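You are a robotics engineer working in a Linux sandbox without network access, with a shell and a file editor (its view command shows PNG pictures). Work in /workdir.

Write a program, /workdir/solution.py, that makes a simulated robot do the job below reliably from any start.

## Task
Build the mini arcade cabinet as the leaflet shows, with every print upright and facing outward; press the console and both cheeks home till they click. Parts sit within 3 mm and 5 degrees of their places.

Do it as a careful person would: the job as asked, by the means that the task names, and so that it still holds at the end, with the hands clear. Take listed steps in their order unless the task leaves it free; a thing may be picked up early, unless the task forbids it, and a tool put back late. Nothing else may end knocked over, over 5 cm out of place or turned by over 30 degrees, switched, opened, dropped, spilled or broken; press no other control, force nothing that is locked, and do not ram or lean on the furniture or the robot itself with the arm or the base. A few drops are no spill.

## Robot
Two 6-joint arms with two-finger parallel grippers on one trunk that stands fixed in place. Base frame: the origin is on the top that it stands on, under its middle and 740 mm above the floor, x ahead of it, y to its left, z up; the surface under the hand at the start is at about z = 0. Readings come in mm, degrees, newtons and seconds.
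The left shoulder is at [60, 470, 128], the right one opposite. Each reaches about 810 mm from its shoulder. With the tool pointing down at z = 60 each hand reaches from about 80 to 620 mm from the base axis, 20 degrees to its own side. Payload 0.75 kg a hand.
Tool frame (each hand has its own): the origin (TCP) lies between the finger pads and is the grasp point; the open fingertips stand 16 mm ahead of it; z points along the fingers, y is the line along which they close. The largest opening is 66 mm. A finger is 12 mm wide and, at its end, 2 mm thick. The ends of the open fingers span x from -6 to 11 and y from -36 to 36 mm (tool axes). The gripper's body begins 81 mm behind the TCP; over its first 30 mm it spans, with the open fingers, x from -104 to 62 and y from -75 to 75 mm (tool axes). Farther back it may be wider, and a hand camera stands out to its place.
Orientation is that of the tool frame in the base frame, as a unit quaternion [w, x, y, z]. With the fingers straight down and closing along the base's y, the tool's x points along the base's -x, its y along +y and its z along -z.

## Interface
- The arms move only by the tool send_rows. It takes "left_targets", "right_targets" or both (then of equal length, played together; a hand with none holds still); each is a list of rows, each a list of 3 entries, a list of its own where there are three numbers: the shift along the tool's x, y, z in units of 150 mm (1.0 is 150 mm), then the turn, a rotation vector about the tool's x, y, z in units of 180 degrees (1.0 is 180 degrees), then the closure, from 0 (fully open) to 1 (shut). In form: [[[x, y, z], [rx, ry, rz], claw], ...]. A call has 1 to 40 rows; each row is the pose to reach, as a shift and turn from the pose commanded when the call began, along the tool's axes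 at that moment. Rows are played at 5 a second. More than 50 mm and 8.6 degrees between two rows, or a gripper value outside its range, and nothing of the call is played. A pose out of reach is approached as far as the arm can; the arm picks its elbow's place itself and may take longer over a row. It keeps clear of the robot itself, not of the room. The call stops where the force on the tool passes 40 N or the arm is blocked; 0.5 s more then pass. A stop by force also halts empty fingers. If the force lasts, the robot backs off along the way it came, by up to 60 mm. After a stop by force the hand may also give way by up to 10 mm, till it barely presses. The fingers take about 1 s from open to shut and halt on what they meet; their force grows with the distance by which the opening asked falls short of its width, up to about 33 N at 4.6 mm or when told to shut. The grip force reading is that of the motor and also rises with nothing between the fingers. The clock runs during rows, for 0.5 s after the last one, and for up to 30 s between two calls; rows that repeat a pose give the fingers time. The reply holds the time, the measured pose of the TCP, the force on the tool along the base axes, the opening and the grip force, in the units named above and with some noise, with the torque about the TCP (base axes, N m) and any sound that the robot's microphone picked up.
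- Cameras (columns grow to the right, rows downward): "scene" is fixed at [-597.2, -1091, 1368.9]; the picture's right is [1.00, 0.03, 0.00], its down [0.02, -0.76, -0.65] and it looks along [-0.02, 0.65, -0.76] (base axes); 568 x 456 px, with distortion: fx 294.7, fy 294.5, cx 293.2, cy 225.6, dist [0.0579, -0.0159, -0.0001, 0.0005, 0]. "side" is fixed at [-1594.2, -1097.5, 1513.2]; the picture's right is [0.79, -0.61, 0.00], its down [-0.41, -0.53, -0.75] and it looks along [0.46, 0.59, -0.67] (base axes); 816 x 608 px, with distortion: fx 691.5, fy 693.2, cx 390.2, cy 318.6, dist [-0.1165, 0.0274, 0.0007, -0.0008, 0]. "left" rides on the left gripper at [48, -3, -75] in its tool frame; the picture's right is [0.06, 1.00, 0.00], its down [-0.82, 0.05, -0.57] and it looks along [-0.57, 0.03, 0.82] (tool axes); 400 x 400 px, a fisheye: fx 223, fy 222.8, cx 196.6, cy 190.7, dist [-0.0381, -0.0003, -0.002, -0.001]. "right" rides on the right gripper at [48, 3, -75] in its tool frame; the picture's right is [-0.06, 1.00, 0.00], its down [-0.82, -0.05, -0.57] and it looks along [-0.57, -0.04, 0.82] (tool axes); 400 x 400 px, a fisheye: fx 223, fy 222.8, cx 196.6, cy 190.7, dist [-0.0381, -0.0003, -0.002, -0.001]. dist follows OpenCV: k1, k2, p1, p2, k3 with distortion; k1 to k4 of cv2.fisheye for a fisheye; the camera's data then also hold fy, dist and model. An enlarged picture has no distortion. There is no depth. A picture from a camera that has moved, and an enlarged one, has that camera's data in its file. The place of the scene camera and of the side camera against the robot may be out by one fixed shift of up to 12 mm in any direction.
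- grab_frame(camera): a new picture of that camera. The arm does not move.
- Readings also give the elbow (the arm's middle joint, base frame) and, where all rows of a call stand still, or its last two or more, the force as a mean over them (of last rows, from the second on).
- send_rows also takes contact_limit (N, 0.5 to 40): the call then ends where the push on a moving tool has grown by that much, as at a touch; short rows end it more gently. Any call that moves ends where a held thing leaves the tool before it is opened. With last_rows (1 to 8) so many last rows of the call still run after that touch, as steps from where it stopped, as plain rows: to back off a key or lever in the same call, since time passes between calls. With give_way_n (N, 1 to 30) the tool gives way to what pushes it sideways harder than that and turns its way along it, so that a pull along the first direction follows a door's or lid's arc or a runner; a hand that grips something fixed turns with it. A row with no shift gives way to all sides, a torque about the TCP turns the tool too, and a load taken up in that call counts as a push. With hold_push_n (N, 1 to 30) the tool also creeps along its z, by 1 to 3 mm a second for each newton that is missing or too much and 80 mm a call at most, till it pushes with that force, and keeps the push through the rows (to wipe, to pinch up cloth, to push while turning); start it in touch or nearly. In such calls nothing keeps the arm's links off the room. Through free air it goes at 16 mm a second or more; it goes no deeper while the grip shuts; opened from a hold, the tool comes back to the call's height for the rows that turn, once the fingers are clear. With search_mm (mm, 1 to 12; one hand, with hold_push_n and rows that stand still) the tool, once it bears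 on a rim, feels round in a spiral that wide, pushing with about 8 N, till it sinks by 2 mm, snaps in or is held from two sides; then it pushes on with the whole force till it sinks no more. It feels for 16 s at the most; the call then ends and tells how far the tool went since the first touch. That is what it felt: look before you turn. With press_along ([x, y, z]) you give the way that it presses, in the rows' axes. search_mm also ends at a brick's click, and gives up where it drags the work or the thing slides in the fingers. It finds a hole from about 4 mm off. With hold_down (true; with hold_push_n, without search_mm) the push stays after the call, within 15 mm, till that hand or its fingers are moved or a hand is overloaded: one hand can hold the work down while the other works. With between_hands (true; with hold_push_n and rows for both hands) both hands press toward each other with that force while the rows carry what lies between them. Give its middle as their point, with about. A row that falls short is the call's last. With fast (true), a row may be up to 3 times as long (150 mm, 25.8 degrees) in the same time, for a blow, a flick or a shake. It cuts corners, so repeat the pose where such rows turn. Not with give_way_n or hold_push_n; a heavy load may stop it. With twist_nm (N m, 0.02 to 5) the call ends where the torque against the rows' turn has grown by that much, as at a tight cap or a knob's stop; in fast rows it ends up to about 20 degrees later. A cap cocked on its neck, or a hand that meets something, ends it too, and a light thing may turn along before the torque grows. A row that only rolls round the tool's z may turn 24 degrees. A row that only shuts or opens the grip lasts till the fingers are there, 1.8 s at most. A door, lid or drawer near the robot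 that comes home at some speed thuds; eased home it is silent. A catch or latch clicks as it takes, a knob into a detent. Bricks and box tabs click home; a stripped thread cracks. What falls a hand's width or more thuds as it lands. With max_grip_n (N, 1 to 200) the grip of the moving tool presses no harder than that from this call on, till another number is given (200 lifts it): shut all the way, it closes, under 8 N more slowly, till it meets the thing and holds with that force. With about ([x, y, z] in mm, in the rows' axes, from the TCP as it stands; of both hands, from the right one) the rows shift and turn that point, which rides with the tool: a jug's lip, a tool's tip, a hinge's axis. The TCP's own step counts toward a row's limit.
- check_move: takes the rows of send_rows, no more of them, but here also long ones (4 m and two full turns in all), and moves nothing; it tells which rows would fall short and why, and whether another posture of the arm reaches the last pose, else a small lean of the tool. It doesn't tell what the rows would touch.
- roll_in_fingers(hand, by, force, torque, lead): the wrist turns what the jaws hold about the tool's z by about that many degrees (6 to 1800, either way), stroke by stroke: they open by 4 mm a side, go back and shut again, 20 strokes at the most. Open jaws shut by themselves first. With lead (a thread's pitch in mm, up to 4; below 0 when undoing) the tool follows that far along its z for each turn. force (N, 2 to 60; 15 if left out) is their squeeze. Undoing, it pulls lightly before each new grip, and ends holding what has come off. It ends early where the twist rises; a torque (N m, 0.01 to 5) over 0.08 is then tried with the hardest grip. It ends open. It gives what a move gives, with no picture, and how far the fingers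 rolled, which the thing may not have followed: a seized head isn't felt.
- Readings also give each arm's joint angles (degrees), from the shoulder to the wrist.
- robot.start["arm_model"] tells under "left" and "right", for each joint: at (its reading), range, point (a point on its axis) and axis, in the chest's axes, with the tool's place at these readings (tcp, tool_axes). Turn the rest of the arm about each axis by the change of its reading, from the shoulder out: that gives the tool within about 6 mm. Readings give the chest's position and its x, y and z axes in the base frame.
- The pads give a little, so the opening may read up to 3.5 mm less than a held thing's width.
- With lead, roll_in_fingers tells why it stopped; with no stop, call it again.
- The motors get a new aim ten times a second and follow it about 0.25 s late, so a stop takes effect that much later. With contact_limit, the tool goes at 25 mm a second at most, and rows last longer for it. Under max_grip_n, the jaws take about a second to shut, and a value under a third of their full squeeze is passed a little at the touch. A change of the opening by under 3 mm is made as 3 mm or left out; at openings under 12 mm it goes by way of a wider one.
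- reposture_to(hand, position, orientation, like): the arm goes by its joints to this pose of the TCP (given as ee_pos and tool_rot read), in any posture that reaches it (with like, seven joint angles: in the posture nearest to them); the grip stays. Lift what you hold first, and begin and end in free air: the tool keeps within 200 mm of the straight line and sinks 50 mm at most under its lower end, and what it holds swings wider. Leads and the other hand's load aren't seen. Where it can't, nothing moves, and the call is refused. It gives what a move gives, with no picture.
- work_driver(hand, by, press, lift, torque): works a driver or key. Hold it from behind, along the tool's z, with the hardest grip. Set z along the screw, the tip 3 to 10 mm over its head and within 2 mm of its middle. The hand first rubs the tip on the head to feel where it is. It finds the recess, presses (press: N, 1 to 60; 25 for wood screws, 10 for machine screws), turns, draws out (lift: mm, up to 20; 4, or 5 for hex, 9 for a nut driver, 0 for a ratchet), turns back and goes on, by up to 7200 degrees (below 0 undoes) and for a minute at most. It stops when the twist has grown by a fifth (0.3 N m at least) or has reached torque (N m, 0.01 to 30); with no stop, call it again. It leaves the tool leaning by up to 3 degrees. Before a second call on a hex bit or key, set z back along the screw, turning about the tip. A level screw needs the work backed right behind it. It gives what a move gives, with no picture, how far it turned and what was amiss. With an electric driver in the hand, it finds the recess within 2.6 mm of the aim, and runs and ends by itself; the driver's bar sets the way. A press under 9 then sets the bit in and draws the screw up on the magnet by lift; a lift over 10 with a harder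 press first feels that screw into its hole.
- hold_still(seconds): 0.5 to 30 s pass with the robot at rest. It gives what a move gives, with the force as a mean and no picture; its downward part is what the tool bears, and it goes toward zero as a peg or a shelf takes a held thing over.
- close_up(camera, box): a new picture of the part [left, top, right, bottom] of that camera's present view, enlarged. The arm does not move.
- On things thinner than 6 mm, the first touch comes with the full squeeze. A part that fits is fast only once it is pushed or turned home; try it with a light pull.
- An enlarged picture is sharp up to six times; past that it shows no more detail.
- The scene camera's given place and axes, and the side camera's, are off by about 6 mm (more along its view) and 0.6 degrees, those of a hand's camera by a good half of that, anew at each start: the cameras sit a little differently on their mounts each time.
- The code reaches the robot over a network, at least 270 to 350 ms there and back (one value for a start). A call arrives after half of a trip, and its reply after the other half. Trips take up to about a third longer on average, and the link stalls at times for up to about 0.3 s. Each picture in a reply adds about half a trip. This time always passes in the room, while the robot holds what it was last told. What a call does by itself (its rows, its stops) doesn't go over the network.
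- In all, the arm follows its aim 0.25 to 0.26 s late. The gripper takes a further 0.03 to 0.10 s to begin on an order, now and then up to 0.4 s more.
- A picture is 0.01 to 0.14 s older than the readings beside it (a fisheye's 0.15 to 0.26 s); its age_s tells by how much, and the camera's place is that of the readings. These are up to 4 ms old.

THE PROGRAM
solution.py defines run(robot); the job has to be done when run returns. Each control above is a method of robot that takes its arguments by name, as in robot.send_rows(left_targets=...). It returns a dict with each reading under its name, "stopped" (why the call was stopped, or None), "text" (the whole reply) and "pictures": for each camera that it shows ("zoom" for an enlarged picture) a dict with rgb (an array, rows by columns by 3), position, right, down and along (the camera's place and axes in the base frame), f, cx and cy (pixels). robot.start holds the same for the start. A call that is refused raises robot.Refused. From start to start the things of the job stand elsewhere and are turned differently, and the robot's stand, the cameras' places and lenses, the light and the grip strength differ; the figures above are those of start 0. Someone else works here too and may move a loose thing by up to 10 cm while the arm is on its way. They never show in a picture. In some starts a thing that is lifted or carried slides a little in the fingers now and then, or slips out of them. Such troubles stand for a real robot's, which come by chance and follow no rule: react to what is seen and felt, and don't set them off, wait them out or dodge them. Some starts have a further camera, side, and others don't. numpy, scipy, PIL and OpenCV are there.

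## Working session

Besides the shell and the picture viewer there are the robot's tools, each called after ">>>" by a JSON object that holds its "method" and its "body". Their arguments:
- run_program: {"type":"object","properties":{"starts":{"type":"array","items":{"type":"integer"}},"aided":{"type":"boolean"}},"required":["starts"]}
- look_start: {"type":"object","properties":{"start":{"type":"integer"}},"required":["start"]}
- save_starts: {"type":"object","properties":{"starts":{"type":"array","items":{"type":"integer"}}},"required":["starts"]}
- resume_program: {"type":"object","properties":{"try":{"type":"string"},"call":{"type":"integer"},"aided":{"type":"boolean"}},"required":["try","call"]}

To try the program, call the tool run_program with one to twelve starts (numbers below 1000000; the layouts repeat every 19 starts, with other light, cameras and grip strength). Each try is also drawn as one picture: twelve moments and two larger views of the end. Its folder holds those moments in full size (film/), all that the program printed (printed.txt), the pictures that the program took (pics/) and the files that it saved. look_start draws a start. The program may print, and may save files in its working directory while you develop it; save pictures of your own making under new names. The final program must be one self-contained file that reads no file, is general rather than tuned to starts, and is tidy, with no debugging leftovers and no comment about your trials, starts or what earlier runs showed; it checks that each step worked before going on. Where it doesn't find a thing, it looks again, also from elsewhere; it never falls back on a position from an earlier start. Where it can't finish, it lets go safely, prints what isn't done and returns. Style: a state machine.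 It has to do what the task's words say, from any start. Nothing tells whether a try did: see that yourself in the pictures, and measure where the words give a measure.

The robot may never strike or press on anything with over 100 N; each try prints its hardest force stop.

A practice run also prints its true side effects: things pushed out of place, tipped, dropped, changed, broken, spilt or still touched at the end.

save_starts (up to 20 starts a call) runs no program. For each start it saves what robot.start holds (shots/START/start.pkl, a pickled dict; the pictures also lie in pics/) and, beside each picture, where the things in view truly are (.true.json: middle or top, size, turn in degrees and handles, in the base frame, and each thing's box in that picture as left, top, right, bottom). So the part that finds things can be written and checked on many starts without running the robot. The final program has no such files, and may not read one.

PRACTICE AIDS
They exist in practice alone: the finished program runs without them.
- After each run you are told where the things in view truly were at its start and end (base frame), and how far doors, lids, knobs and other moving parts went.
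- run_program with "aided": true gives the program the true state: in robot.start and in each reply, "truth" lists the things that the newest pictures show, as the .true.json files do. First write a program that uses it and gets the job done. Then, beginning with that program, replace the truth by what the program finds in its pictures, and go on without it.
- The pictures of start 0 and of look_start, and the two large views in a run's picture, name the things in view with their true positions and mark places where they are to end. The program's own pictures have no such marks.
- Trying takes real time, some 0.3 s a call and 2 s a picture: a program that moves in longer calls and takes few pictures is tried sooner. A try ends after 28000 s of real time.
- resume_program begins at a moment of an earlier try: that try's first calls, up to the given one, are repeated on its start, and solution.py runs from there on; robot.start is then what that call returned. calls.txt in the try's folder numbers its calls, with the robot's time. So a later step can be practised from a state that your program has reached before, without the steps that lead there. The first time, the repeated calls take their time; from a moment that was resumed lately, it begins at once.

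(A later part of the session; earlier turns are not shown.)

```bash
cd /workdir; for s in 19 27 28 30 32 36 26 31; do echo "== $s"; grep -E "^(lifted|placed|TROUBLE|pinned|   pull|  pin|   !!|   surprise|   ignored)" runs/014_start$s/log.txt | grep -v "has not clicked" | cut -c1-170 | head -42; done | head -230
```

```text
== 19
   surprise tray [-0.1  0.4 -9.4 -1.1 -2.1 -0.1]
lifted tray 67.2 -4.8
placed battery [-0.3  0.1  0.2  0.0 -0.0  0.1] [-0.3  0.1  0.2  0.0 -0.0  0.1] [79.8 92.7]
lifted tray 57.4 -5.0
   !! 337.7 ['heard: snap']
placed console [ 0.5  0.1  0.5  0.1 -0.1  0.1] [ 0.5  0.1  0.5  0.1 -0.1  0.1] [90.4 75.5]
lifted rack 53.0 -4.8
   !! 429.8 ['heard: snap']
placed yellow cheek [ 0.4  0.3  0.7  0.3 -0.1  0.1] [ 0.4  0.3  0.7  0.3 -0.1  0.1] [89.0 97.5]
lifted rack 64.6 -4.9
   !! 531.9 ['heard: snap']
placed black cheek [-0.3 -0.2  0.8  0.2 -0.1 -0.0] [-0.3 -0.2  0.8  0.2 -0.1 -0.0] [87.3 97.1]
lifted rack 64.5 -4.5
placed service panel [-0.6 -0.3  0.1 -0.2  0.0 -0.2] [-0.6 -0.2  0.2 -0.0 -0.0 -0.1] [96.0 97.1]
lifted rack 79.7 -5.0
placed screen panel [ 0.1  0.9 -0.7  0.5  0.0 -0.2] [-0.0  0.9 -0.7  0.6 -0.1 -0.1] [81.6 94.8]
   ignored ['tray']
lifted tray 0.0 -4.1
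   !! 792.2 ['stopped in row 1 (right hand): the held thing left the tool; the commanded pose is now the measured one']
TROUBLE the right arm was stopped: stopped in row 1 (right hand): the held thing left the tool; the commanded pose is now the measured one
   ignored ['tray']
lifted tray 0.0 -4.4
TROUBLE the left hand cannot reach the tray
placed roof [ 0.3 -0.7  0.4 -0.3 -0.1 -0.0] [ 0.1 -0.9  0.5 -0.2 -0.1  0.1] [87.8 89.6]
== 27
lifted tray 20.4 -6.4
  pin [ 204.8 -232.2    4.9] [-80.6 132.3 129.9] [-78.7  63.7  46.2  -1.9  23.3 135.4]
pinned 9.8
   pull [ 207.0 -320.7    8.3] -2.8 [ 203.4 -222.8   18.1] 10.3
   pull [ 206.6 -323.0   13.0] -4.2 [ 203.4 -222.9   18.1] 10.9
   pull [ 206.9 -323.5   19.8] -4.5 [ 203.4 -222.9   18.1] 9.6
   pull [ 207.1 -324.3   27.1] -4.6 [ 203.4 -223.0   18.1] 9.1
   pull [ 206.8 -324.7   33.0] -4.1 [ 203.4 -223.0   18.1] 9.7
   pull [ 207.5 -324.3   40.5] -5.1 [ 203.4 -223.0   18.1] 9.4
   pull [ 207.8 -323.7   47.5] -4.5 [ 203.4 -223.1   18.1] 9.6
placed battery [-0.5 -0.2  0.1 -0.5  0.2  0.1] [-0.5 -0.2  0.1 -0.5  0.2  0.1] [93.3 97.9]
   !! 380.9 ['heard: snap']
placed console [0.1 0.2 0.2 0.0 0.1 0.1] [0.1 0.2 0.2 0.0 0.1 0.1] [89.8 90.8]
lifted rack 49.2 -3.6
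   !! 467.8 ['heard: snap']
placed yellow cheek [ 2.3  0.8  1.4  0.4 -1.3 -0.9] [ 2.3  0.8  1.4  0.4 -1.3 -0.9] [92.1 74.6]
TROUBLE the yellow cheek is not seen in its seat
placed yellow cheek [-0.0  0.1  0.5  0.0  0.0  0.2] [-0.0  0.1  0.5  0.0  0.0  0.2] [94.6 91.7]
placed yellow cheek [0.1 0.0 0.5 0.0 0.0 0.2] [0.1 0.0 0.5 0.0 0.0 0.2] [94.5 91.0]
placed yellow cheek [-0.0  0.0  0.4 -0.0  0.0  0.2] [-0.0  0.0  0.4 -0.0  0.0  0.2] [94.4 91.8]
placed yellow cheek [-0.0  0.1  0.5  0.0  0.1  0.2] [-0.0  0.1  0.5  0.0  0.1  0.2] [94.5 93.7]
placed yellow cheek [ 1.2 -0.0  0.5 -0.0 -0.7 -0.3] [ 1.2 -0.0  0.5 -0.0 -0.7 -0.3] [94.9 84.7]
placed yellow cheek [-0.1  0.1  0.4  0.0  0.1  0.2] [-0.1  0.1  0.4  0.0  0.1  0.2] [94.8 90.8]
placed yellow cheek [0.0 0.1 0.5 0.0 0.0 0.2] [0.0 0.1 0.5 0.0 0.0 0.2] [95.0 89.5]
placed yellow cheek [0.1 0.1 0.5 0.0 0.0 0.1] [0.1 0.1 0.5 0.0 0.0 0.1] [94.5 89.5]
placed yellow cheek [-0.0  0.0  0.4  0.0  0.1  0.2] [-0.0  0.0  0.4  0.0  0.1  0.2] [94.3 92.4]
placed yellow cheek [ 0.8  0.0  0.5  0.0 -0.4 -0.1] [ 0.8  0.0  0.5  0.0 -0.4 -0.1] [94.9 89.4]
== 28
   surprise tray [  0.2  -0.1 -10.1   4.0   0.3  -0.1]
   surprise battery [-2.7 -3.2  3.0 -2.0  1.6  1.5]
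placed battery [-0.3  0.0  0.0 -0.0  0.0 -0.0] [-0.3  0.0  0.0 -0.0  0.0 -0.0] [82.6 92.1]
   ignored ['tray']
lifted tray 0.0 -5.3
TROUBLE the left hand cannot reach the tray
   !! 322.5 ['heard: snap']
placed console [0.1 0.2 0.1 0.1 0.0 0.0] [0.1 0.2 0.1 0.1 0.0 0.0] [83.5 89.9]
lifted rack 55.1 -4.8
   !! 414.3 ['heard: snap']
placed yellow cheek [ 0.9  0.5  0.4  0.4 -0.4 -0.5] [ 0.9  0.5  0.4  0.4 -0.4 -0.5] [89.0 93.7]
lifted rack 68.0 -4.6
   !! 515.4 ['heard: snap']
placed black cheek [-0.1 -0.1  1.0  0.3 -0.0  0.1] [-0.1 -0.1  1.0  0.3 -0.0  0.1] [88.9 93.8]
lifted rack 73.5 -4.8
placed service panel [-1.6 -0.7 -0.2 -0.4  0.2 -0.2] [-1.5 -0.8 -0.0 -0.3  0.2 -0.1] [96.5 97.8]
lifted rack 82.4 -5.1
placed screen panel [ 0.1  0.8 -0.7  0.4  0.0  0.1] [ 0.2  0.6 -0.6  0.4 -0.0  0.1] [81.2 96.3]
placed roof [ 0.1 -0.3  0.1 -0.3  0.0 -0.0] [ 0.1 -0.5  0.2 -0.2 -0.0 -0.0] [91.7 95.0]
== 30
   surprise tray [ 0.1  0.2 -7.1 -1.9  2.1 -0.1]
TROUBLE the battery is not to be seen standing anywhere
TROUBLE the battery is not to be seen standing anywhere
TROUBLE the battery is not to be seen standing anywhere
TROUBLE the battery is not to be seen standing anywhere
TROUBLE the battery is not to be seen standing anywhere
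TROUBLE the battery is not to be seen standing anywhere
TROUBLE the battery is not to be seen standing anywhere
TROUBLE the battery is not to be seen standing anywhere
TROUBLE the battery is not to be seen standing anywhere
TROUBLE the battery is not to be seen standing anywhere
TROUBLE the battery is not to be seen standing anywhere
== 32
lifted tray 76.9 -5.2
placed battery [-0.3  0.4 -0.1 -0.2  0.1 -0.1] [-0.3  0.4 -0.1 -0.2  0.1 -0.1] [81.3 98.4]
   !! 299.5 ['heard: snap']
placed console [-0.1 -0.0  0.2 -0.2  0.2  0.1] [-0.1 -0.0  0.2 -0.2  0.2  0.1] [91.4 87.6]
lifted rack 58.9 -4.4
   !! 398.5 ['heard: snap']
placed yellow cheek [0.2 0.1 0.7 0.2 0.1 0.1] [0.2 0.1 0.7 0.2 0.1 0.1] [92.8 90.0]
lifted rack 62.0 -4.4
   !! 499.2 ['heard: snap']
placed black cheek [ 0.2  0.8  1.0  0.3 -0.2 -0.3] [ 0.2  0.8  1.0  0.3 -0.2 -0.3] [90.1 83.0]
   ignored ['service panel']
   ignored ['service panel']
lifted rack 67.3 -4.6
placed service panel [-1.0 -1.0 -0.2 -0.3  0.2 -0.6] [-0.9 -0.9 -0.1 -0.3  0.2 -0.7] [96.4 89.1]
lifted rack 81.9 -4.3
   ignored ['screen panel']
   surprise screen panel [-11.7  -5.9  20.0  -2.3  -5.4  -0.2]
placed screen panel [ 0.2 -2.3  0.8 -0.8 -0.2 -0.5] [ 0.2 -2.3  0.8 -0.7 -0.2 -0.6] [90.4 71.6]
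   ignored ['tray']
lifted tray 0.0 -4.7
  pin [ 211.8 -185.0    4.7] [-115.4  138.7 -112.9] [-67.0  65.5  39.2 -41.7  49.3 -45.2]
pinned 10.3
   pull [ 130.5 -261.3    6.8] -5.7 [ 220.4 -179.5   17.5] 11.8
   pull [ 130.7 -260.4   13.3] -4.4 [ 220.4 -179.5   17.5] 11.1
   pull [ 130.9 -260.8   20.5] -5.0 [ 220.5 -179.5   17.5] 11.1
   pull [ 130.0 -260.8   26.6] -5.5 [ 220.5 -179.6   17.5] 10.0
   pull [ 130.4 -260.5   33.7] -4.3 [ 220.5 -179.6   17.5] 11.2
   pull [ 130.4 -260.5   41.2] -4.7 [ 220.5 -179.6   17.5] 10.3
   pull [ 131.2 -260.2   47.6] -4.9 [ 220.5 -179.7   17.4] 10.9
placed roof [-0.1 -0.2  0.4 -0.5  0.0 -0.2] [-0.0 -0.2  0.4 -0.4  0.0 -0.3] [92.7 87.6]
== 36
   surprise tray [  0.1  -0.1 -10.6   3.9   0.7  -0.0]
placed battery [-0.4  0.4  0.2  0.3  0.1 -0.2] [-0.4  0.4  0.2  0.3  0.1 -0.2] [77.2 96.6]
   ignored ['tray']
lifted tray 0.0 -4.3
  pin [ 279.5 -212.3    0.7] [ -83.2  141.7 -111.8] [-68.7  71.1  27.7 -13.6  44.1 -90.4]
pinned 10.0
   pull [ 274.7 -289.0    5.4] -2.9 [ 284.0 -205.3   18.1] 11.4
   pull [ 272.3 -291.0   10.9] -5.4 [ 284.0 -205.4   18.1] 10.2
   pull [ 272.5 -290.7   17.5] -4.9 [ 284.0 -205.5   18.1] 11.0
   pull [ 273.0 -290.3   24.1] -5.8 [ 284.0 -205.5   18.1] 10.1
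   pull [ 272.9 -290.3   31.6] -4.5 [ 284.1 -205.6   18.1] 11.4
   pull [ 273.3 -290.0   37.4] -5.0 [ 284.1 -205.6   18.1] 10.3
   pull [ 272.3 -290.9   44.8] -4.4 [ 284.1 -205.6   18.1] 10.4
   !! 339.4 ['heard: snap']
placed console [ 0.2 -0.2  0.1 -0.0 -0.1  0.1] [ 0.2 -0.2  0.1 -0.0 -0.1  0.1] [92.4 95.7]
lifted rack 57.9 -4.8
   !! 427.6 ['heard: snap']
placed yellow cheek [ 0.3  0.4  0.9  0.2 -0.0  0.0] [ 0.3  0.4  0.9  0.2 -0.0  0.0] [94.1 95.3]
lifted rack 54.9 -5.0
   !! 536.6 ['heard: snap']
placed black cheek [-0.4 -0.1  0.7  0.3 -0.1 -0.0] [-0.4 -0.1  0.7  0.3 -0.1 -0.0] [85.5 87.9]
   ignored ['service panel']
lifted rack 61.9 -3.9
placed service panel [-1.1 -0.6 -0.2 -0.3  0.1 -0.1] [-1.0 -0.6 -0.0 -0.1 -0.0 -0.1] [95.3 97.2]
lifted rack 79.0 -4.3
placed screen panel [-0.0  0.8 -0.6  0.4 -0.1 -0.2] [-0.1  0.6 -0.4  0.6 -0.2 -0.3] [81.1 91.3]
   surprise black cheek [ 1.3  0.9  3.5 -0.1 -0.1  2.9]
placed roof [-0.4  0.2  0.0 -0.3 -0.1 -0.2] [-0.6 -0.1  0.2 -0.2 -0.1 -0.2] [91.4 90.7]
== 26
lifted tray 57.6 -4.3
placed battery [-0.5  0.4  0.3 -0.0  0.2  0.1] [-0.5  0.4  0.3 -0.0  0.2  0.1] [80.5 98.3]
   !! 323.7 ['heard: snap']
placed console [ 0.3  0.3  0.5  0.1 -0.1  0.0] [ 0.3  0.3  0.5  0.1 -0.1  0.0] [95.9 71.8]
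lifted rack 62.4 -3.9
   !! 414.4 ['heard: snap']
placed yellow cheek [0.1 0.3 1.1 0.2 0.0 0.1] [0.1 0.3 1.1 0.2 0.0 0.1] [87.3 88.4]
lifted rack 65.4 -3.9
   !! 519.7 ['heard: snap']
placed black cheek [ 0.0  0.7  0.9  0.3 -0.2  0.4] [ 0.0  0.7  0.9  0.3 -0.2  0.4] [91.8 73.3]
   ignored ['service panel']
lifted rack 81.9 -4.0
   ignored ['service panel']
placed service panel [-0.1 -0.1 -0.0 -0.2 -0.2 -0.1] [-0.2 -0.1  0.1 -0.2 -0.2  0.1] [93.2 90.5]
lifted rack 86.8 -4.6
   ignored ['screen panel']
   surprise screen panel [-0.5 -5.6  1.4 -3.2  0.5 -0.3]
placed screen panel [ 0.7 -2.1  0.0 -1.1 -0.3 -0.1] [ 0.6 -2.2  0.1 -1.1 -0.4  0.0] [81.6 61.2]
lifted tray 81.6 -3.8
placed roof [ 0.6 -0.2  0.6 -0.4 -0.0 -0.4] [ 0.4 -0.3  0.6 -0.3 -0.1 -0.3] [87.0 85.3]
== 31
   surprise tray [-0.0 -0.0 -6.0  5.1  0.8  0.0]
placed battery [-0.3  0.3  0.5 -0.2 -0.1  0.0] [-0.3  0.3  0.5 -0.2 -0.1  0.0] [80.4 96.4]
   ignored ['tray']
lifted tray 0.0 -4.5
  pin [ 214.4 -194.3    0.7] [-70.5 139.1 101.0] [-79.3  59.2  51.8  10.9  28.3  86.0]
pinned 13.5
   pull [ 270.6 -264.1    6.6] -5.1 [ 209.4 -188.5   17.6] 12.1
   pull [ 270.8 -264.3   13.5] -5.3 [ 209.4 -188.5   17.6] 12.5
   pull [ 271.1 -264.9   19.9] -5.0 [ 209.4 -188.6   17.6] 12.2
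   pull [ 271.2 -264.6   27.3] -5.8 [ 209.4 -188.6   17.6] 12.3
   pull [ 271.7 -264.4   34.6] -4.7 [ 209.4 -188.6   17.6] 11.6
   pull [ 272.3 -263.8   40.8] -5.2 [ 209.4 -188.6   17.6] 12.1
   pull [ 272.2 -263.6   47.9] -5.7 [ 209.4 -188.7   17.6] 12.7
   !! 351.6 ['heard: snap']
placed console [ 0.3 -0.0  0.5 -0.0  0.1  0.1] [ 0.3 -0.0  0.5 -0.0  0.1  0.1] [90.4 83.8]
lifted rack 53.3 -4.5
   !! 445.8 ['heard: snap']
placed yellow cheek [ 2.0  0.9  1.4  0.7 -1.3 -1.0] [ 2.0  0.9  1.4  0.7 -1.3 -1.0] [83.4 78.3]
TROUBLE the yellow cheek is not seen in its seat
placed yellow cheek [ 0.1  0.1  0.7  0.1 -0.0 -0.1] [ 0.1  0.1  0.7  0.1 -0.0 -0.1] [90.5 93.3]
placed yellow cheek [ 0.1  0.1  0.6  0.1 -0.0 -0.1] [ 0.1  0.1  0.6  0.1 -0.0 -0.1] [91.3 94.4]
placed yellow cheek [ 0.2  0.1  0.7  0.1  0.0 -0.1] [ 0.2  0.1  0.7  0.1  0.0 -0.1] [90.4 93.5]
placed yellow cheek [ 0.1  0.1  0.7  0.1  0.0 -0.1] [ 0.1  0.1  0.7  0.1  0.0 -0.1] [90.6 94.7]
placed yellow cheek [ 0.2  0.1  0.7  0.0 -0.0 -0.1] [ 0.2  0.1  0.7  0.0 -0.0 -0.1] [90.5 94.0]
placed yellow cheek [ 0.3  0.1  0.7  0.1 -0.1 -0.1] [ 0.3  0.1  0.7  0.1 -0.1 -0.1] [90.6 97.0]
placed yellow cheek [ 0.1  0.1  0.7  0.1  0.1 -0.0] [ 0.1  0.1  0.7  0.1  0.1 -0.0] [90.4 94.5]
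placed yellow cheek [ 0.3  0.1  0.7  0.1 -0.0 -0.1] [ 0.3  0.1  0.7  0.1 -0.0 -0.1] [90.5 96.3]
placed yellow cheek [ 0.2  0.1  0.7  0.1 -0.0 -0.1] [ 0.2  0.1  0.7  0.1 -0.0 -0.1] [90.7 95.6]
placed yellow cheek [ 0.2  0.1  0.7  0.1 -0.0 -0.1] [ 0.2  0.1  0.7  0.1 -0.0 -0.1] [90.8 95.5]
```

```bash
cd /workdir; grep -vE "^   (steer|settle|press)" runs/014_start30/log.txt | cut -c1-190 | sed -n 1,130p
```

```text
STATE survey 0 0.0
  view left 90 72 1.0 27 180 4.0 1.3
  recognise plinth [(1.73, 164, -55), (1.61, 164, -55), (1.6, 164, -55), (1.31, 171, -37)]
  identify plinth ['0.84/0.73', '0.70/0.55', '0.70/0.55', '0.84/0.73', '0.84/0.73', '0.70/0.55']
  pic 0 l plinth:0.84(1.0,179.9)
found plinth [140.0 -63.6  -0.0] 152.4
  view left 60 72 1.0 27 150 15.0 8.9
  way left 0 [12.0 12.0] [-24.8  -2.4  93.7 -17.8  96.8 -19.1]
  recognise rack [(1.3, 177, 204)]
  identify rack ['0.87/0.67', '0.40/-0.05']
  pic 1 l yellow:0.83(123.6,179.6) black:0.83(123.7,179.5) service:0.44(56.3,178.7) screen:0.94(144.1,179.6) rack:0.67(7.4,179.9)
found rack [176.9 210.0  -0.0] -91.6
  view left 90 72 1.0 27 210 8.8 1.3
  pic 2 l finger-1:0.98(2.1,0.5) finger1:0.79(2.7,0.1)
  pic 3 l plinth:0.90(2.1,0.6)
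  pic 4 l plinth:0.89(0.5,0.2)
  view left 135 58 1.0 27 240 18.9 12.7
  pic 5 l plinth:0.90(1.0,0.1)
  view left 165 45 1.0 27 240 9.9 4.4
  pic 6 l leaflet:0.84(148.5,15.2)
found leaflet [499.8 -19.7   0.0] -105.0
  view left 30 45 1.0 27 270 17.1 4.0
  pic 7 l plinth:0.84(0.8,0.2)
  view right 270 72 1.0 27 300 6.3 1.3
  pic 8 r finger-1:0.78(4.5,0.4) finger1:0.95(4.6,0.2)
  pic 9 r plinth:0.92(15.7,0.4)
  pic 10 r plinth:0.89(0.7,0.3)
  view right 330 45 1.0 27 270 13.4 4.0
  pic 11 r plinth:0.87(2.4,0.5)
  view right 225 45 1.0 27 270 18.1 0.3
  way right 13 [12.0 12.0] [ 97.5   5.2 114.2 -43.2  44.2  77.6]
  pic 12 r plinth:0.85(0.9,0.6)
  view right 270 84 1.0 27 0 20.1 10.7
  recognise battery [(1.42, 217, -271), (1.42, 217, -271)]
  identify battery ['0.94/0.93', '0.92/0.91', '0.92/0.91', '0.97/0.96']
  pic 13 r battery:0.97(5.7,3.8)
found battery [ 219.9 -267.1    4.3] -80.6
  view right 270 84 1.0 27 0 11.4 10.7
  recognise console [(1.35, 286, -257), (0.71, 305, -233), (0.68, 278, -217)]
  identify console ['0.97/0.92', '0.20/0.00']
  pic 14 r console:0.97(1.6,179.5)
found console [ 286.7 -256.4    4.5] -80.6
  view right 270 84 1.0 27 0 11.2 10.7
  recognise roof [(0.88, 131, -451)]
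  identify roof ['0.34/0.12', '0.45/0.23']
  pic 15 r roof:0.45(0.9,0.8)
  view right 270 72 1.0 27 0 3.4 1.3
  recognise roof [(0.54, 242, -287), (0.54, 242, -287)]
  identify roof ['0.51/0.28', '0.49/0.27', '0.48/0.26', '0.50/0.28']
  pic 16 r roof:0.51(9.7,0.4)
  view right 270 72 1.0 27 30 4.5 1.3
  recognise roof [(0.95, 137, -444)]
  identify roof ['0.11/-0.26', '0.25/-0.11']
  pic 17 r roof:0.25(0.0,0.0)
  view right 315 84 1.0 27 330 19.0 13.1
  recognise roof [(1.69, 8, -268), (1.63, 10, -267), (1.52, 8, -268), (1.48, 8, -267)]
  identify roof ['0.98/0.98', '0.62/0.62', '0.76/0.69', '0.98/0.98', '0.98/0.98', '0.62/0.62', '0.98/0.98', '0.62/0.62', '0.70/0.63', '0.70/0.64']
  pic 18 r roof:0.98(4.5,11.4)
found roof [   7.9 -267.2    0.0] -85.7
  view right 270 84 1.0 27 300 12.5 10.7
  recognise tray [(1.58, 215, -269), (1.56, 215, -269), (1.53, 215, -269), (1.02, 194, -298)]
  identify tray ['0.91/0.83', '0.86/0.78', '0.91/0.83', '0.86/0.78', '0.87/0.79', '0.91/0.83']
  pic 19 r tray:0.91(5.1,2.3)
   surprise tray [ 0.1  0.2 -7.1 -1.9  2.1 -0.1]
found tray [ 220.0 -267.6   -7.0] -81.3
STATE find 0 119.8
  view right 255 45 1.0 27 270 12.3 5.6
  identify plinth ['0.85/0.73', '0.70/0.55']
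  pic 20 r plinth:0.85(0.8,179.9)
site [180.0  10.0] -76.0 [15.0 15.0 15.0 15.0 15.0 11.1 14.5 13.3] 37.7
  option ('right', 21.6, 0.0, 15, [14.0, 21.0, 14.0])
STATE grasp 0 123.8
  pic 21 r plinth:0.93(0.7,0.2)
  pic 22 r plinth:0.89(0.4,0.1)
gripped plinth 21.4 32.7 [-0.8  0.2 -0.3  0.0 -0.1 -0.3]
STATE lift 0 140.6
STATE carry_over 0 143.1
  way right 4 [11.8 12.0] [ 73.9  45.6  57.0  -0.1  77.1 -28.9]
STATE seat 0 149.5
STATE release 0 168.8
STATE check 0 175.3
  pic 23 r plinth:0.87(0.5,0.2)
STATE find 1 175.3
  view right 60 33 1.0 27 300 11.2 2.8
  way right 3 [12.0 12.0] [  59.3   42.8   69.9   -5.5  116.8 -155.4]
  identify battery ['0.53/-0.17', '0.53/-0.17']
  pic 24 r battery:0.53(2.0,180.0)
  recognise battery []
  view right 285 84 1.0 27 270 19.3 11.0
  recognise battery []
  view right 300 72 1.0 27 0 13.7 8.9
  recognise battery []
  view right 270 72 1.0 27 300 4.4 1.3
  recognise battery []
  view right 270 72 1.0 27 270 3.8 1.3
  recognise battery []
  view right 315 84 1.0 27 330 16.3 13.1
  recognise battery []
  view right 270 72 1.0 27 300 5.3 1.3
  recognise battery []
  view left 90 72 1.0 27 240 6.0 1.3
  recognise battery []
  view left 90 72 1.0 27 240 4.4 1.3
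  recognise battery []
  view left 90 84 1.0 27 240 11.8 10.7
  recognise battery []
  view left 90 72 1.0 27 210 4.4 1.3
  recognise battery []
  view left 45 84 1.0 27 210 16.6 13.1
  recognise battery []
  view left 60 72 1.0 27 150 13.5 8.9
  recognise battery []
TROUBLE the battery is not to be seen standing anywhere
STATE recover 1 246.2
STATE find 1 246.2
  view left 90 72 1.0 27 240 7.9 1.3
  recognise battery []
  view right 270 72 1.0 27 300 6.1 1.3
  recognise battery []
  view right 270 72 1.0 27 300 4.6 1.3
  recognise battery []
  view left 90 72 1.0 27 240 4.0 1.3
  recognise battery []
  view right 315 84 1.0 27 330 16.2 13.1
  recognise battery []
  view left 45 84 1.0 27 210 15.8 13.1
  recognise battery []
  view left 90 84 1.0 27 240 11.9 10.7
  recognise battery []
  view right 300 72 1.0 27 0 11.1 8.9
```

```bash
cd /workdir; cat dev/rec.py dev/sub.py dev/calls.py dev/slips.py
```

```text
exec(open('/workdir/dev/vis.py').read())
import glob,functools
@functools.cache
def load(run): return pickle.load(open(glob.glob(f'/workdir/runs/{run}/rec.pkl')[0],'rb'))
def picture(e):
    p=Picture.__new__(Picture); vars(p).update(e['lens']); p.rgb=cv2.imdecode(e['jpg'],1).astype(np.float32); p.smooth=cv2.GaussianBlur(p.rgb,(0,0),.6); return p
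SH=shapes()|{'leaflet':leaflet_shape(),'hand':hand_shape(),'finger-1':finger_shape(-1),'finger1':finger_shape(1)}
if __name__=='__main__':
    # rec.py cols size(px; negative: no overlay) 13_4 15 83:86 13_9 ...
    cols=int(sys.argv[1]); size=float(sys.argv[2]); ims=[]
    for a in sys.argv[3:]:
        if '_' in a: n,s=a.split('_'); R=load(f'{int(n):03d}_start{s}'); continue
        for k in (range(int(a.split(':')[0]),min(len(R),int(a.split(':')[1]))) if ':' in a else [int(a)]):
            e=R[k]; p=picture(e)
            ims.append(draw(p,[(SH[n_],f) for n_,f in e['scene']],e['n']*(size>0),e['up'],abs(size)/p.size[0],f"s{s} {k} "+' '.join(f'{x:.2f}' for x in e['shares'])))
    cv2.imwrite('/workdir/v/a.png',montage(ims,cols))
def sub(p,*pairs):
    p=__import__('glob').glob('/workdir/src/'+p+'_*')[0] if len(p)==1 else p
    s=open(p).read()
    for a,b in pairs:
        if isinstance(a,tuple):
            i=s.index(a[0]); j=s.index(a[1],i+1) if a[1] else len(s); s=s[:i]+b+s[j:]; continue
        assert s.count(a)==1,(p,a,s.count(a))
        s=s.replace(a,b)
    open(p,'w').write(s)
import sys,pickle,numpy as np
np.set_printoptions(suppress=True,precision=1,linewidth=200,floatmode='fixed')
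n,s=sys.argv[1].split('_'); C=pickle.load(open(f'/workdir/runs/{int(n):03d}_start{s}/calls.pkl','rb')); arm=sys.argv[2]; t0,t1=map(float,sys.argv[3:5])
for c in C:
    if t0<=c['time']<=t1:
        a=c[arm]; print(c['time'],{k[0]:v for k,v in c['kw'].items()},'p',a['tool'][:3,3],'q',a['q'],'F',a['F'],f"push {a['push']:.1f} w {a['w']} g {a['g']}")
import re,sys,glob,numpy as np
for f in sorted(sum([glob.glob(f'/workdir/runs/{int(a):03d}_start*/log.txt') for a in sys.argv[1:]],[])):
    last={}; st=None
    for l in open(f):
        if l.startswith('STATE'): st=l.split()[1]; k=int(l.split()[2])
        if l.startswith('  off') and st in('align','enter'): last[k]=[float(x) for x in re.findall(r'-?\d+\.\d',l)][6:12]
    print(f.split('/')[3][-11:].ljust(12),' | '.join(f'{v[0]:.0f},{v[1]:.0f},{v[2]:.0f} r{max(abs(v[3]),abs(v[4])):.0f}'.ljust(13) for k,v in last.items()))
```

```bash
cd /workdir; export OMP_NUM_THREADS=1 OPENBLAS_NUM_THREADS=1; python dev/rec.py 3 480 14_30 13 19 24; ls runs/014_start30/pics | sed -n 60,90p | tr '\n' ' '; cat mont.py
```

```text
072_right.png 075_zoom.json 075_zoom.png 077_right.json 077_right.png 080_zoom.json 080_zoom.png 082_zoom.json 082_zoom.png 085_zoom.json 085_zoom.png 087_zoom.json 087_zoom.png 125_zoom.json 125_zoom.png 128_zoom.json 128_zoom.png 130_right.json 130_right.png 132_right.json 132_right.png 135_right.json 135_right.png 137_right.json 137_right.png 139_right.json 139_right.png 142_right.json 142_right.png 144_right.json 144_right.png import sys,cv2,numpy as np
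def montage(ims,cols,size=None):
    h=max(i.shape[0] for i in ims); w=max(i.shape[1] for i in ims)
    rows=(len(ims)+cols-1)//cols
    out=np.zeros((rows*h,cols*w,3),np.uint8)
    for k,i in enumerate(ims):
        out[(k//cols)*h:(k//cols)*h+i.shape[0],(k%cols)*w:(k%cols)*w+i.shape[1]]=i
    return out
if __name__=='__main__':
    out,cols,scale,rot=sys.argv[1],int(sys.argv[2]),float(sys.argv[3]),int(sys.argv[4])
    ims=[]
    for f in sys.argv[5:]:
        i=cv2.imread(f)
        if rot&1: i=i[::-1,::-1]
        if rot&2: i=(255*(i/255.)**0.55).astype(np.uint8)
        i=cv2.resize(i,None,fx=scale,fy=scale,interpolation=cv2.INTER_CUBIC if scale>1 else cv2.INTER_AREA)
        cv2.putText(i,f.split('/')[-1][:-4],(3,14),0,0.5,(0,255,0),1)
        ims.append(i)
    cv2.imwrite(out,montage(ims,cols))
```

View /workdir/v/a.png

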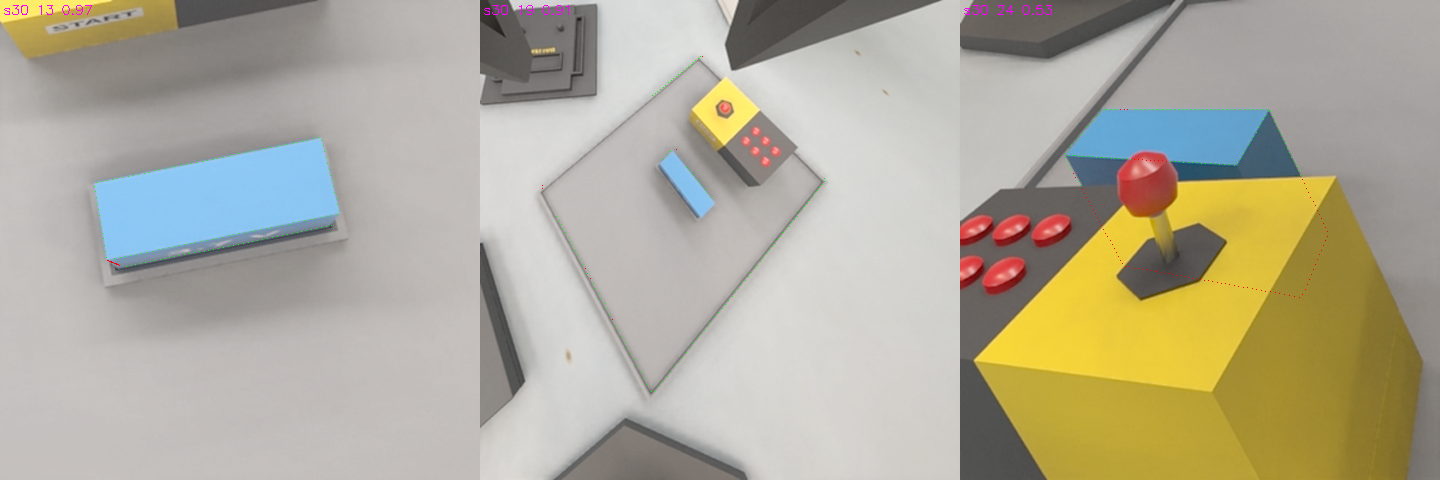

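```bash
cd /workdir; python dev/slips.py 14; python dev/calls.py 14_19 right 784 800; grep -n -B12 -A8 "left the tool'" runs/014_start19/log.txt | head -5; grep -n -B8 -A14 "!! 792.2" runs/014_start19/log.txt | cut -c1-160
```

```text
014_start19  0,0,-0 r1     | -0,-0,0 r1    | 1,1,2 r0      | 1,-2,4 r0     | 0,0,-6 r0     | 1,-1,0 r1     | 0,-0,-1 r0   
014_start26  0,-0,0 r1     | 1,-0,0 r0     | 0,-0,1 r0     | 2,1,1 r1      | 1,1,2 r0      | 1,-0,2 r0     | -1,-0,-2 r0  
014_start27  0,0,1 r1      | 1,0,-0 r0     | 0,2,3 r1     
014_start28  0,-2,1 r3     | -0,-0,-0 r2   | 0,3,1 r1      | 0,-1,0 r0     | -1,0,2 r0     | 1,-1,1 r1     | 0,-0,0 r0    
014_start30  
014_start31  1,-0,1 r0     | 0,-0,0 r0     | 1,2,2 r1     
014_start32  -1,0,-1 r1    | 1,-0,-1 r1    | 0,2,2 r1      | -1,2,2 r1     | -2,0,1 r0     | 1,0,2 r1      | -2,0,-0 r0   
014_start36  -1,-0,-0 r0   | 0,-0,0 r1     | 0,1,1 r0      | 1,0,3 r0      | -0,-0,2 r0    | 0,-0,2 r1     | -0,0,-1 r0   
784.5 {'r': 1} p [ 131.8 -257.5   27.6] q [ 71.6   1.7 131.8  -1.7  46.6 -16.3] F [0.3 0.6 3.9] push 3.2 w 65.9 g 0.1
785.5 {'r': 1} p [ 131.6 -258.0   26.1] q [ 71.6   1.9 132.0  -1.7  46.2 -16.2] F [0.3 1.2 4.0] push 3.6 w 65.9 g 0.1
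786.6 {'r': 1} p [ 131.5 -258.7   24.3] q [ 71.6   2.2 132.2  -1.8  45.9 -16.2] F [-0.4  1.0  3.8] push 3.1 w 65.9 g 0.1
788.6 {'r': 2} p [ 131.8 -258.4   23.8] q [ 71.6   2.2 132.3  -1.7  45.6 -16.4] F [-2.1 -2.0  2.8] push 3.1 w 58.1 g 33.5
790.9 {'r': 7} p [ 129.7 -259.2   59.3] q [ 72.0  -3.6 129.2  -1.8  54.7 -15.8] F [ 1.2  0.1 -5.2] push -4.1 w 59.2 g 0.7
792.2 {'r': 1} p [ 129.7 -258.8   60.3] q [ 72.1  -3.8 129.2  -1.8  54.7 -15.9] F [-1.5 -0.7 -2.5] push -3.5 w 0.0 g 26.5
794.5 {'r': 7} p [ 131.2 -257.5  112.0] q [ 71.6 -10.1 123.2  -1.5  65.8 -16.8] F [ 0.0  1.3 -4.2] push -3.2 w 0.0 g 25.7
797.1 {'r': 2} p [ 131.2 -257.4  112.2] q [ 71.6 -10.1 123.2  -1.5  65.8 -16.8] F [0.1 0.0 0.2] push 0.9 w 65.9 g 0.1
624-   steer [ 0.4  0.2  2.3 -0.1  0.4 -0.2] [0.3 0.6 3.9] 3.2 1.4
625-   steer [-0.1  0.5  0.8 -0.1  0.4 -0.2] [0.3 1.2 4.0] 3.6 1.3
626-   steer [-0.8  0.6 -1.0 -0.1  0.6 -0.1] [-0.4  1.0  3.8] 3.1 1.3
627-gripped roof 58.1 33.5 [-0.5 -0.3 -1.5 -0.1 -0.4 -0.0]
628-STATE lift 7 788.6
629-  pic 90 r tray:0.84(9.2,2.5)
630-   ignored ['tray']
631-lifted tray 0.0 -4.1
632:   !! 792.2 ['stopped in row 1 (right hand): the held thing left the tool; the commanded pose is now the measured one']
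633-TROUBLE the right arm was stopped: stopped in row 1 (right hand): the held thing left the tool; the commanded pose is now the measured one
634-STATE recover 7 792.2
635-STATE find 7 797.1
636-  view right 330 22 1.0 27 300 14.0 1.4
637-  identify roof ['0.96/0.93', '0.66/0.63']
638-  pic 91 r roof:0.96(2.0,179.7)
639-  option ('right', 58.6, 0.0, 15, [8.0, 19.0, 10.0])
640-STATE grasp 7 801.4
641-  way right 0 [12.0 12.0] [ 71.5  -6.9 126.6  -1.4  59.9 -16.4]
642-  pic 92 r roof:0.99(1.4,0.4)
643-  pic 93 r roof:0.96(0.6,0.2)
644-   settle [-1.2  0.7 -1.2] [-0.1  0.2  0.0] [ 0.3  0.2 -0.2 -0.0 -0.0  0.3]
645-   steer [ 0.3 -1.7 24.5 -0.1  0.2 -0.0] [ 0.0 -1.0  3.8] 2.5 5.0
646-   steer [-0.1 -0.2 20.4 -0.1  0.2 -0.2] [-0.2  0.0  3.9] 2.8 5.0
```

```bash
cd /workdir; export OMP_NUM_THREADS=1 OPENBLAS_NUM_THREADS=1; for s in 32 26; do grep -vE "^   (steer|settle|press)" runs/014_start$s/log.txt | sed -n '/STATE align 6/,/STATE find 7/p' | cut -c1-150; done; grep -vE "^   (steer|settle|press)" runs/014_start27/log.txt | sed -n '/STATE align 3/,/TROUBLE/p' | head -24| cut -c1-150
```

```text
STATE align 6 660.3
  pic 79 l yellow:0.93(0.3,0.1) black:0.91(0.5,0.1)
  view right 225 45 1.0 27 90 22.3 7.4
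  way right 6 [12.0 12.0] [102.0   2.8 106.9 -59.2  52.9 -95.4]
  pic 80 r yellow:0.91(0.9,0.5) black:0.64(0.6,0.3) screen:0.88(1.8,1.1)
  off [-0.7  1.4 36.2 -0.8  0.6  0.2] [ 0.9 -0.2  2.2 -0.3 -0.7 -0.0]
  pic 81 r yellow:0.95(0.3,0.2) black:0.73(1.1,0.3) screen:0.79(0.2,0.1)
  off [-0.6 -0.5 12.1  0.1  0.0  0.1] [ 0.8 -0.2  2.0 -0.1 -0.6  0.0]
  pic 82 l yellow:0.83(0.5,0.4) black:0.83(0.4,0.3) screen:0.55(5.0,2.2)
   ignored ['screen panel']
  off [-0.8 -0.4 12.2  0.1  0.0  0.1] [ 0.9 -0.1  2.0 -0.1 -0.7 -0.1]
STATE enter 6 674.4
  pic 83 r yellow:0.96(0.6,0.1) black:0.72(0.5,0.2) screen:0.72(0.6,0.1)
  off [ 0.1  0.0 -4.8  0.2  0.1  0.1] [ 1.2  0.0  2.3 -0.1 -0.6 -0.1]
STATE seat 6 688.6
STATE release 6 720.3
STATE check 6 727.1
  pic 84 r yellow:0.95(0.5,0.1) black:0.71(0.6,0.1) screen:0.90(1.7,1.2)
  off [ -0.6   0.3 -89.5   0.4   0.1  -0.3] [-0.6  0.3 -0.5  0.4  0.1 -0.3]
  pic 85 l yellow:0.67(0.4,0.3) black:0.81(0.8,0.2) screen:0.72(5.0,3.2)
   surprise screen panel [-11.7  -5.9  20.0  -2.3  -5.4  -0.2]
  off [  0.2  -2.3 -88.2  -0.8  -0.2  -0.5] [ 0.2 -2.3  0.8 -0.8 -0.2 -0.5]
placed screen panel [ 0.2 -2.3  0.8 -0.8 -0.2 -0.5] [ 0.2 -2.3  0.8 -0.7 -0.2 -0.6] [90.4 71.6]
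STATE find 7 729.1
STATE align 6 693.4
  pic 79 l yellow:0.87(0.4,0.1) black:0.92(0.5,0.2)
  view right 225 33 1.0 27 90 22.0 5.1
  way right 1 [12.0 12.0] [101.7   6.0 116.2 -84.4  50.2 -69.3]
  pic 80 r yellow:0.89(1.6,0.6) black:0.71(1.1,0.5) screen:0.94(2.9,1.3)
  off [ 2.2  2.4 37.5 -0.5  0.0 -0.7] [ 1.2 -1.1  2.7 -1.1 -0.3 -0.7]
  pic 81 r yellow:0.93(0.4,0.4) black:0.77(0.7,0.2) screen:0.81(1.1,1.0)
  off [-1.3  1.5  9.2  1.0  0.3  0.9] [ 0.7 -0.3  2.2 -0.4 -0.2 -0.1]
  pic 82 l yellow:0.73(0.5,0.3) black:0.85(0.4,0.5) screen:0.52(1.7,2.9)
   ignored ['screen panel']
  off [-1.3  1.5  9.3  0.9  0.1  1.0] [ 0.6 -0.4  2.2 -0.4 -0.3 -0.2]
STATE enter 6 706.9
  pic 83 r yellow:0.95(0.5,0.3) black:0.76(1.0,0.3) screen:0.79(0.7,0.1)
  off [-0.2 -0.1 -5.1  0.6 -0.0  0.1] [ 0.9 -0.2  2.1 -0.3 -0.2 -0.3]
STATE seat 6 720.8
STATE release 6 752.0
STATE check 6 759.2
  pic 84 r yellow:0.93(1.1,0.8) black:0.73(0.6,0.4) screen:0.82(1.6,1.0)
  off [ -0.6   1.2 -90.2   0.2   0.2   0.5] [-0.6  1.2 -1.2  0.2  0.2  0.5]
  pic 85 l yellow:0.70(0.3,0.2) black:0.91(0.6,0.3) screen:0.61(5.4,3.2)
   surprise screen panel [-0.5 -5.6  1.4 -3.2  0.5 -0.3]
  off [  0.7  -2.1 -89.0  -1.1  -0.3  -0.1] [ 0.7 -2.1  0.0 -1.1 -0.3 -0.1]
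placed screen panel [ 0.7 -2.1  0.0 -1.1 -0.3 -0.1] [ 0.6 -2.2  0.1 -1.1 -0.4  0.0] [81.6 61.2]
STATE find 7 761.3
STATE align 3 433.0
  pic 49 l plinth:0.79(1.5,0.9)
  view right 315 33 1.0 27 330 65.7 9.3
  pic 50 r plinth:0.83(0.7,0.3) yellow:0.86(1.1,0.4)
  off [-14.4  -1.1  39.9   0.2   0.5  -0.3] [-0.5  0.1  2.3 -0.0  0.3 -0.1]
  pic 51 r plinth:0.53(0.3,0.3) yellow:0.92(0.4,0.3)
  off [-2.4  1.2 11.9  0.5 -0.1 -0.2] [-0.2  0.5  2.4  0.2  0.1 -0.1]
  pic 52 l plinth:0.88(0.6,0.4) yellow:0.79(0.5,0.4)
  off [-1.6  1.3 12.0  0.7 -0.4 -0.2] [ 0.1  0.8  2.7  0.4 -0.1 -0.1]
STATE enter 3 443.8
  pic 53 r plinth:0.49(0.2,0.2) yellow:0.93(0.8,0.3)
  off [ 1.2  0.8 -6.1  0.6 -0.8 -0.3] [ 0.4  1.5  2.9  0.6 -0.3 -0.2]
STATE seat 3 460.1
   !! 467.8 ['heard: snap']
STATE release 3 468.8
STATE check 3 476.5
  pic 54 r plinth:0.68(0.2,0.3) yellow:0.92(0.9,0.8)
  off [ 1.4  0.5 -9.3  0.3 -0.8 -0.1] [ 1.4  0.5  1.0  0.3 -0.8 -0.1]
  pic 55 l plinth:0.86(0.6,0.3) yellow:0.75(1.1,0.9)
  off [ 2.3  0.8 -8.9  0.4 -1.3 -0.9] [ 2.3  0.8  1.4  0.4 -1.3 -0.9]
placed yellow cheek [ 2.3  0.8  1.4  0.4 -1.3 -0.9] [ 2.3  0.8  1.4  0.4 -1.3 -0.9] [92.1 74.6]
TROUBLE the yellow cheek is not seen in its seat
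```

```bash
cd /workdir; export OMP_NUM_THREADS=1 OPENBLAS_NUM_THREADS=1; python dev/rec.py 4 440 14_27 50 51 52 53 54 55 14_32 84 85
```

```text
(no output)
```

View /workdir/v/a.png

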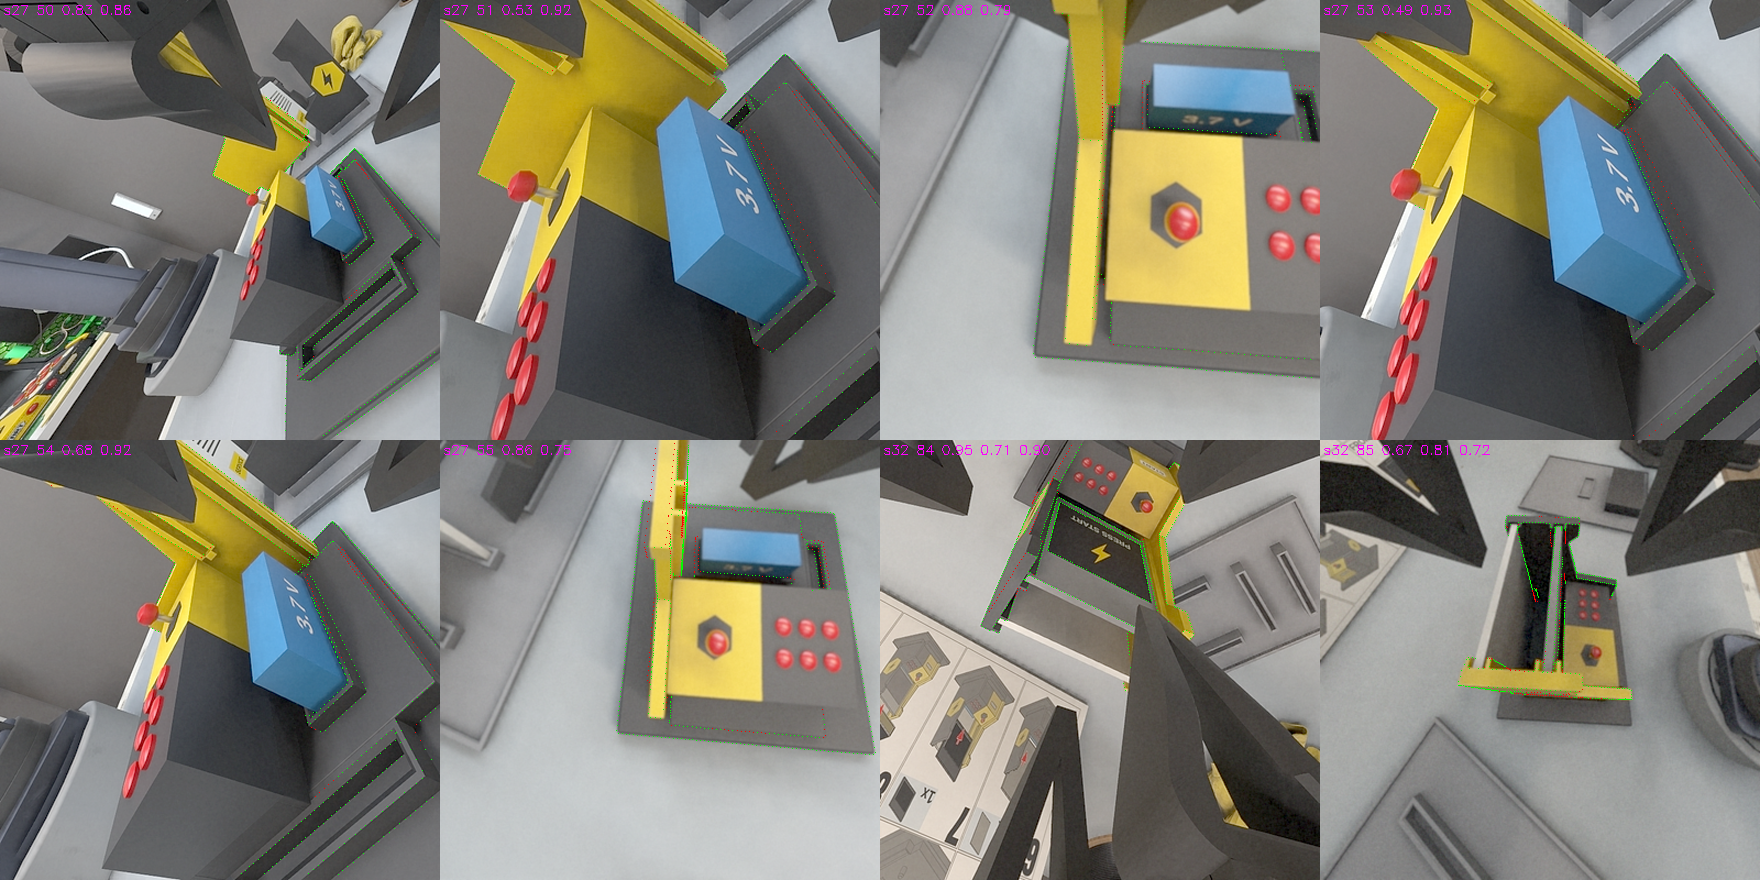

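```bash
cd /workdir; cat > dev/summ.py <<'E'
"""summ.py RUN: per start, troubles, feel-ins, offsets at entry"""
import re,sys,glob,numpy as np
for f in sorted(sum([glob.glob(f'/workdir/runs/{int(a):03d}_start*/log.txt') for a in sys.argv[1:]],[])):
    st=None; feel={}; off={}; tr=[]; slip={}
    for l in open(f):
        if l.startswith('STATE'): st=l.split()[1]; k=int(l.split()[2]); t=l.split()[3]
        if l.startswith('   steer') and l.rstrip().endswith(' 0.1'): feel[st[0]+str(k)]=feel.get(st[0]+str(k),0)+1
        if l.startswith('  off') and st in ('enter',):
            v=[float(x) for x in re.findall(r'-?\d+\.\d',l)]; off[k]=v[:2]
            if max(abs(np.array(v[6:9])))>4.5: slip[k]=np.round(v[6:9]).astype(int).tolist()
        if l.startswith('TROUBLE'): tr.append(f'{st}{k}@{t}')
        if l.startswith('pinned'): tr.append(f'pin{k}')
    print(f.split('/')[3].replace('start','').ljust(10),' '.join(f'{v[0]:.1f},{v[1]:.1f}'.ljust(9) for k,v in off.items()),feel or '',slip or '',tr[:6] or '')
E
python dev/summ.py 14
```

```text
014_19     0.2,-1.1  0.2,-0.3  0.9,0.9   0.9,-0.6  -0.7,-0.3 0.6,-0.7  0.1,0.2   {'e2': 3} {5: [0, 0, -6]} ['lift7@788.6', 'lift7@819.1']
014_26     0.8,0.0   0.1,-0.2  0.6,0.6   1.0,1.2   -0.2,0.2  -0.2,-0.1 0.4,0.0   {'e1': 2}  
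014_27     0.1,0.2   -0.0,-0.3 1.2,0.8     ['pin1', 'check3@476.5', 'check3@538.3', 'check3@596.3', 'check3@651.3', 'check3@708.2']
014_28     0.6,-0.5  0.0,0.0   1.1,0.4   1.0,-0.3  0.4,0.5   -0.4,-0.3 0.3,0.1   {'e1': 3}  ['lift2@260.5']
014_30        ['find1@175.3', 'find1@246.2', 'find1@324.0', 'find1@403.4', 'find1@482.2', 'find1@559.4']
014_31     -0.0,0.0  -0.2,-0.4 1.3,0.9     ['pin2', 'check3@454.9', 'check3@516.5', 'check3@573.7', 'check3@631.2', 'check3@686.7']
014_32     0.3,1.0   0.2,-0.1  0.6,-0.1  0.4,0.8   0.2,-0.2  0.1,0.0   -0.4,0.2  {'e2': 3}  ['pin7']
014_36     0.5,-0.5  0.4,-0.4  0.6,0.6   0.4,-0.8  0.0,-0.1  0.3,-0.4  0.1,-0.2    ['pin2']
```

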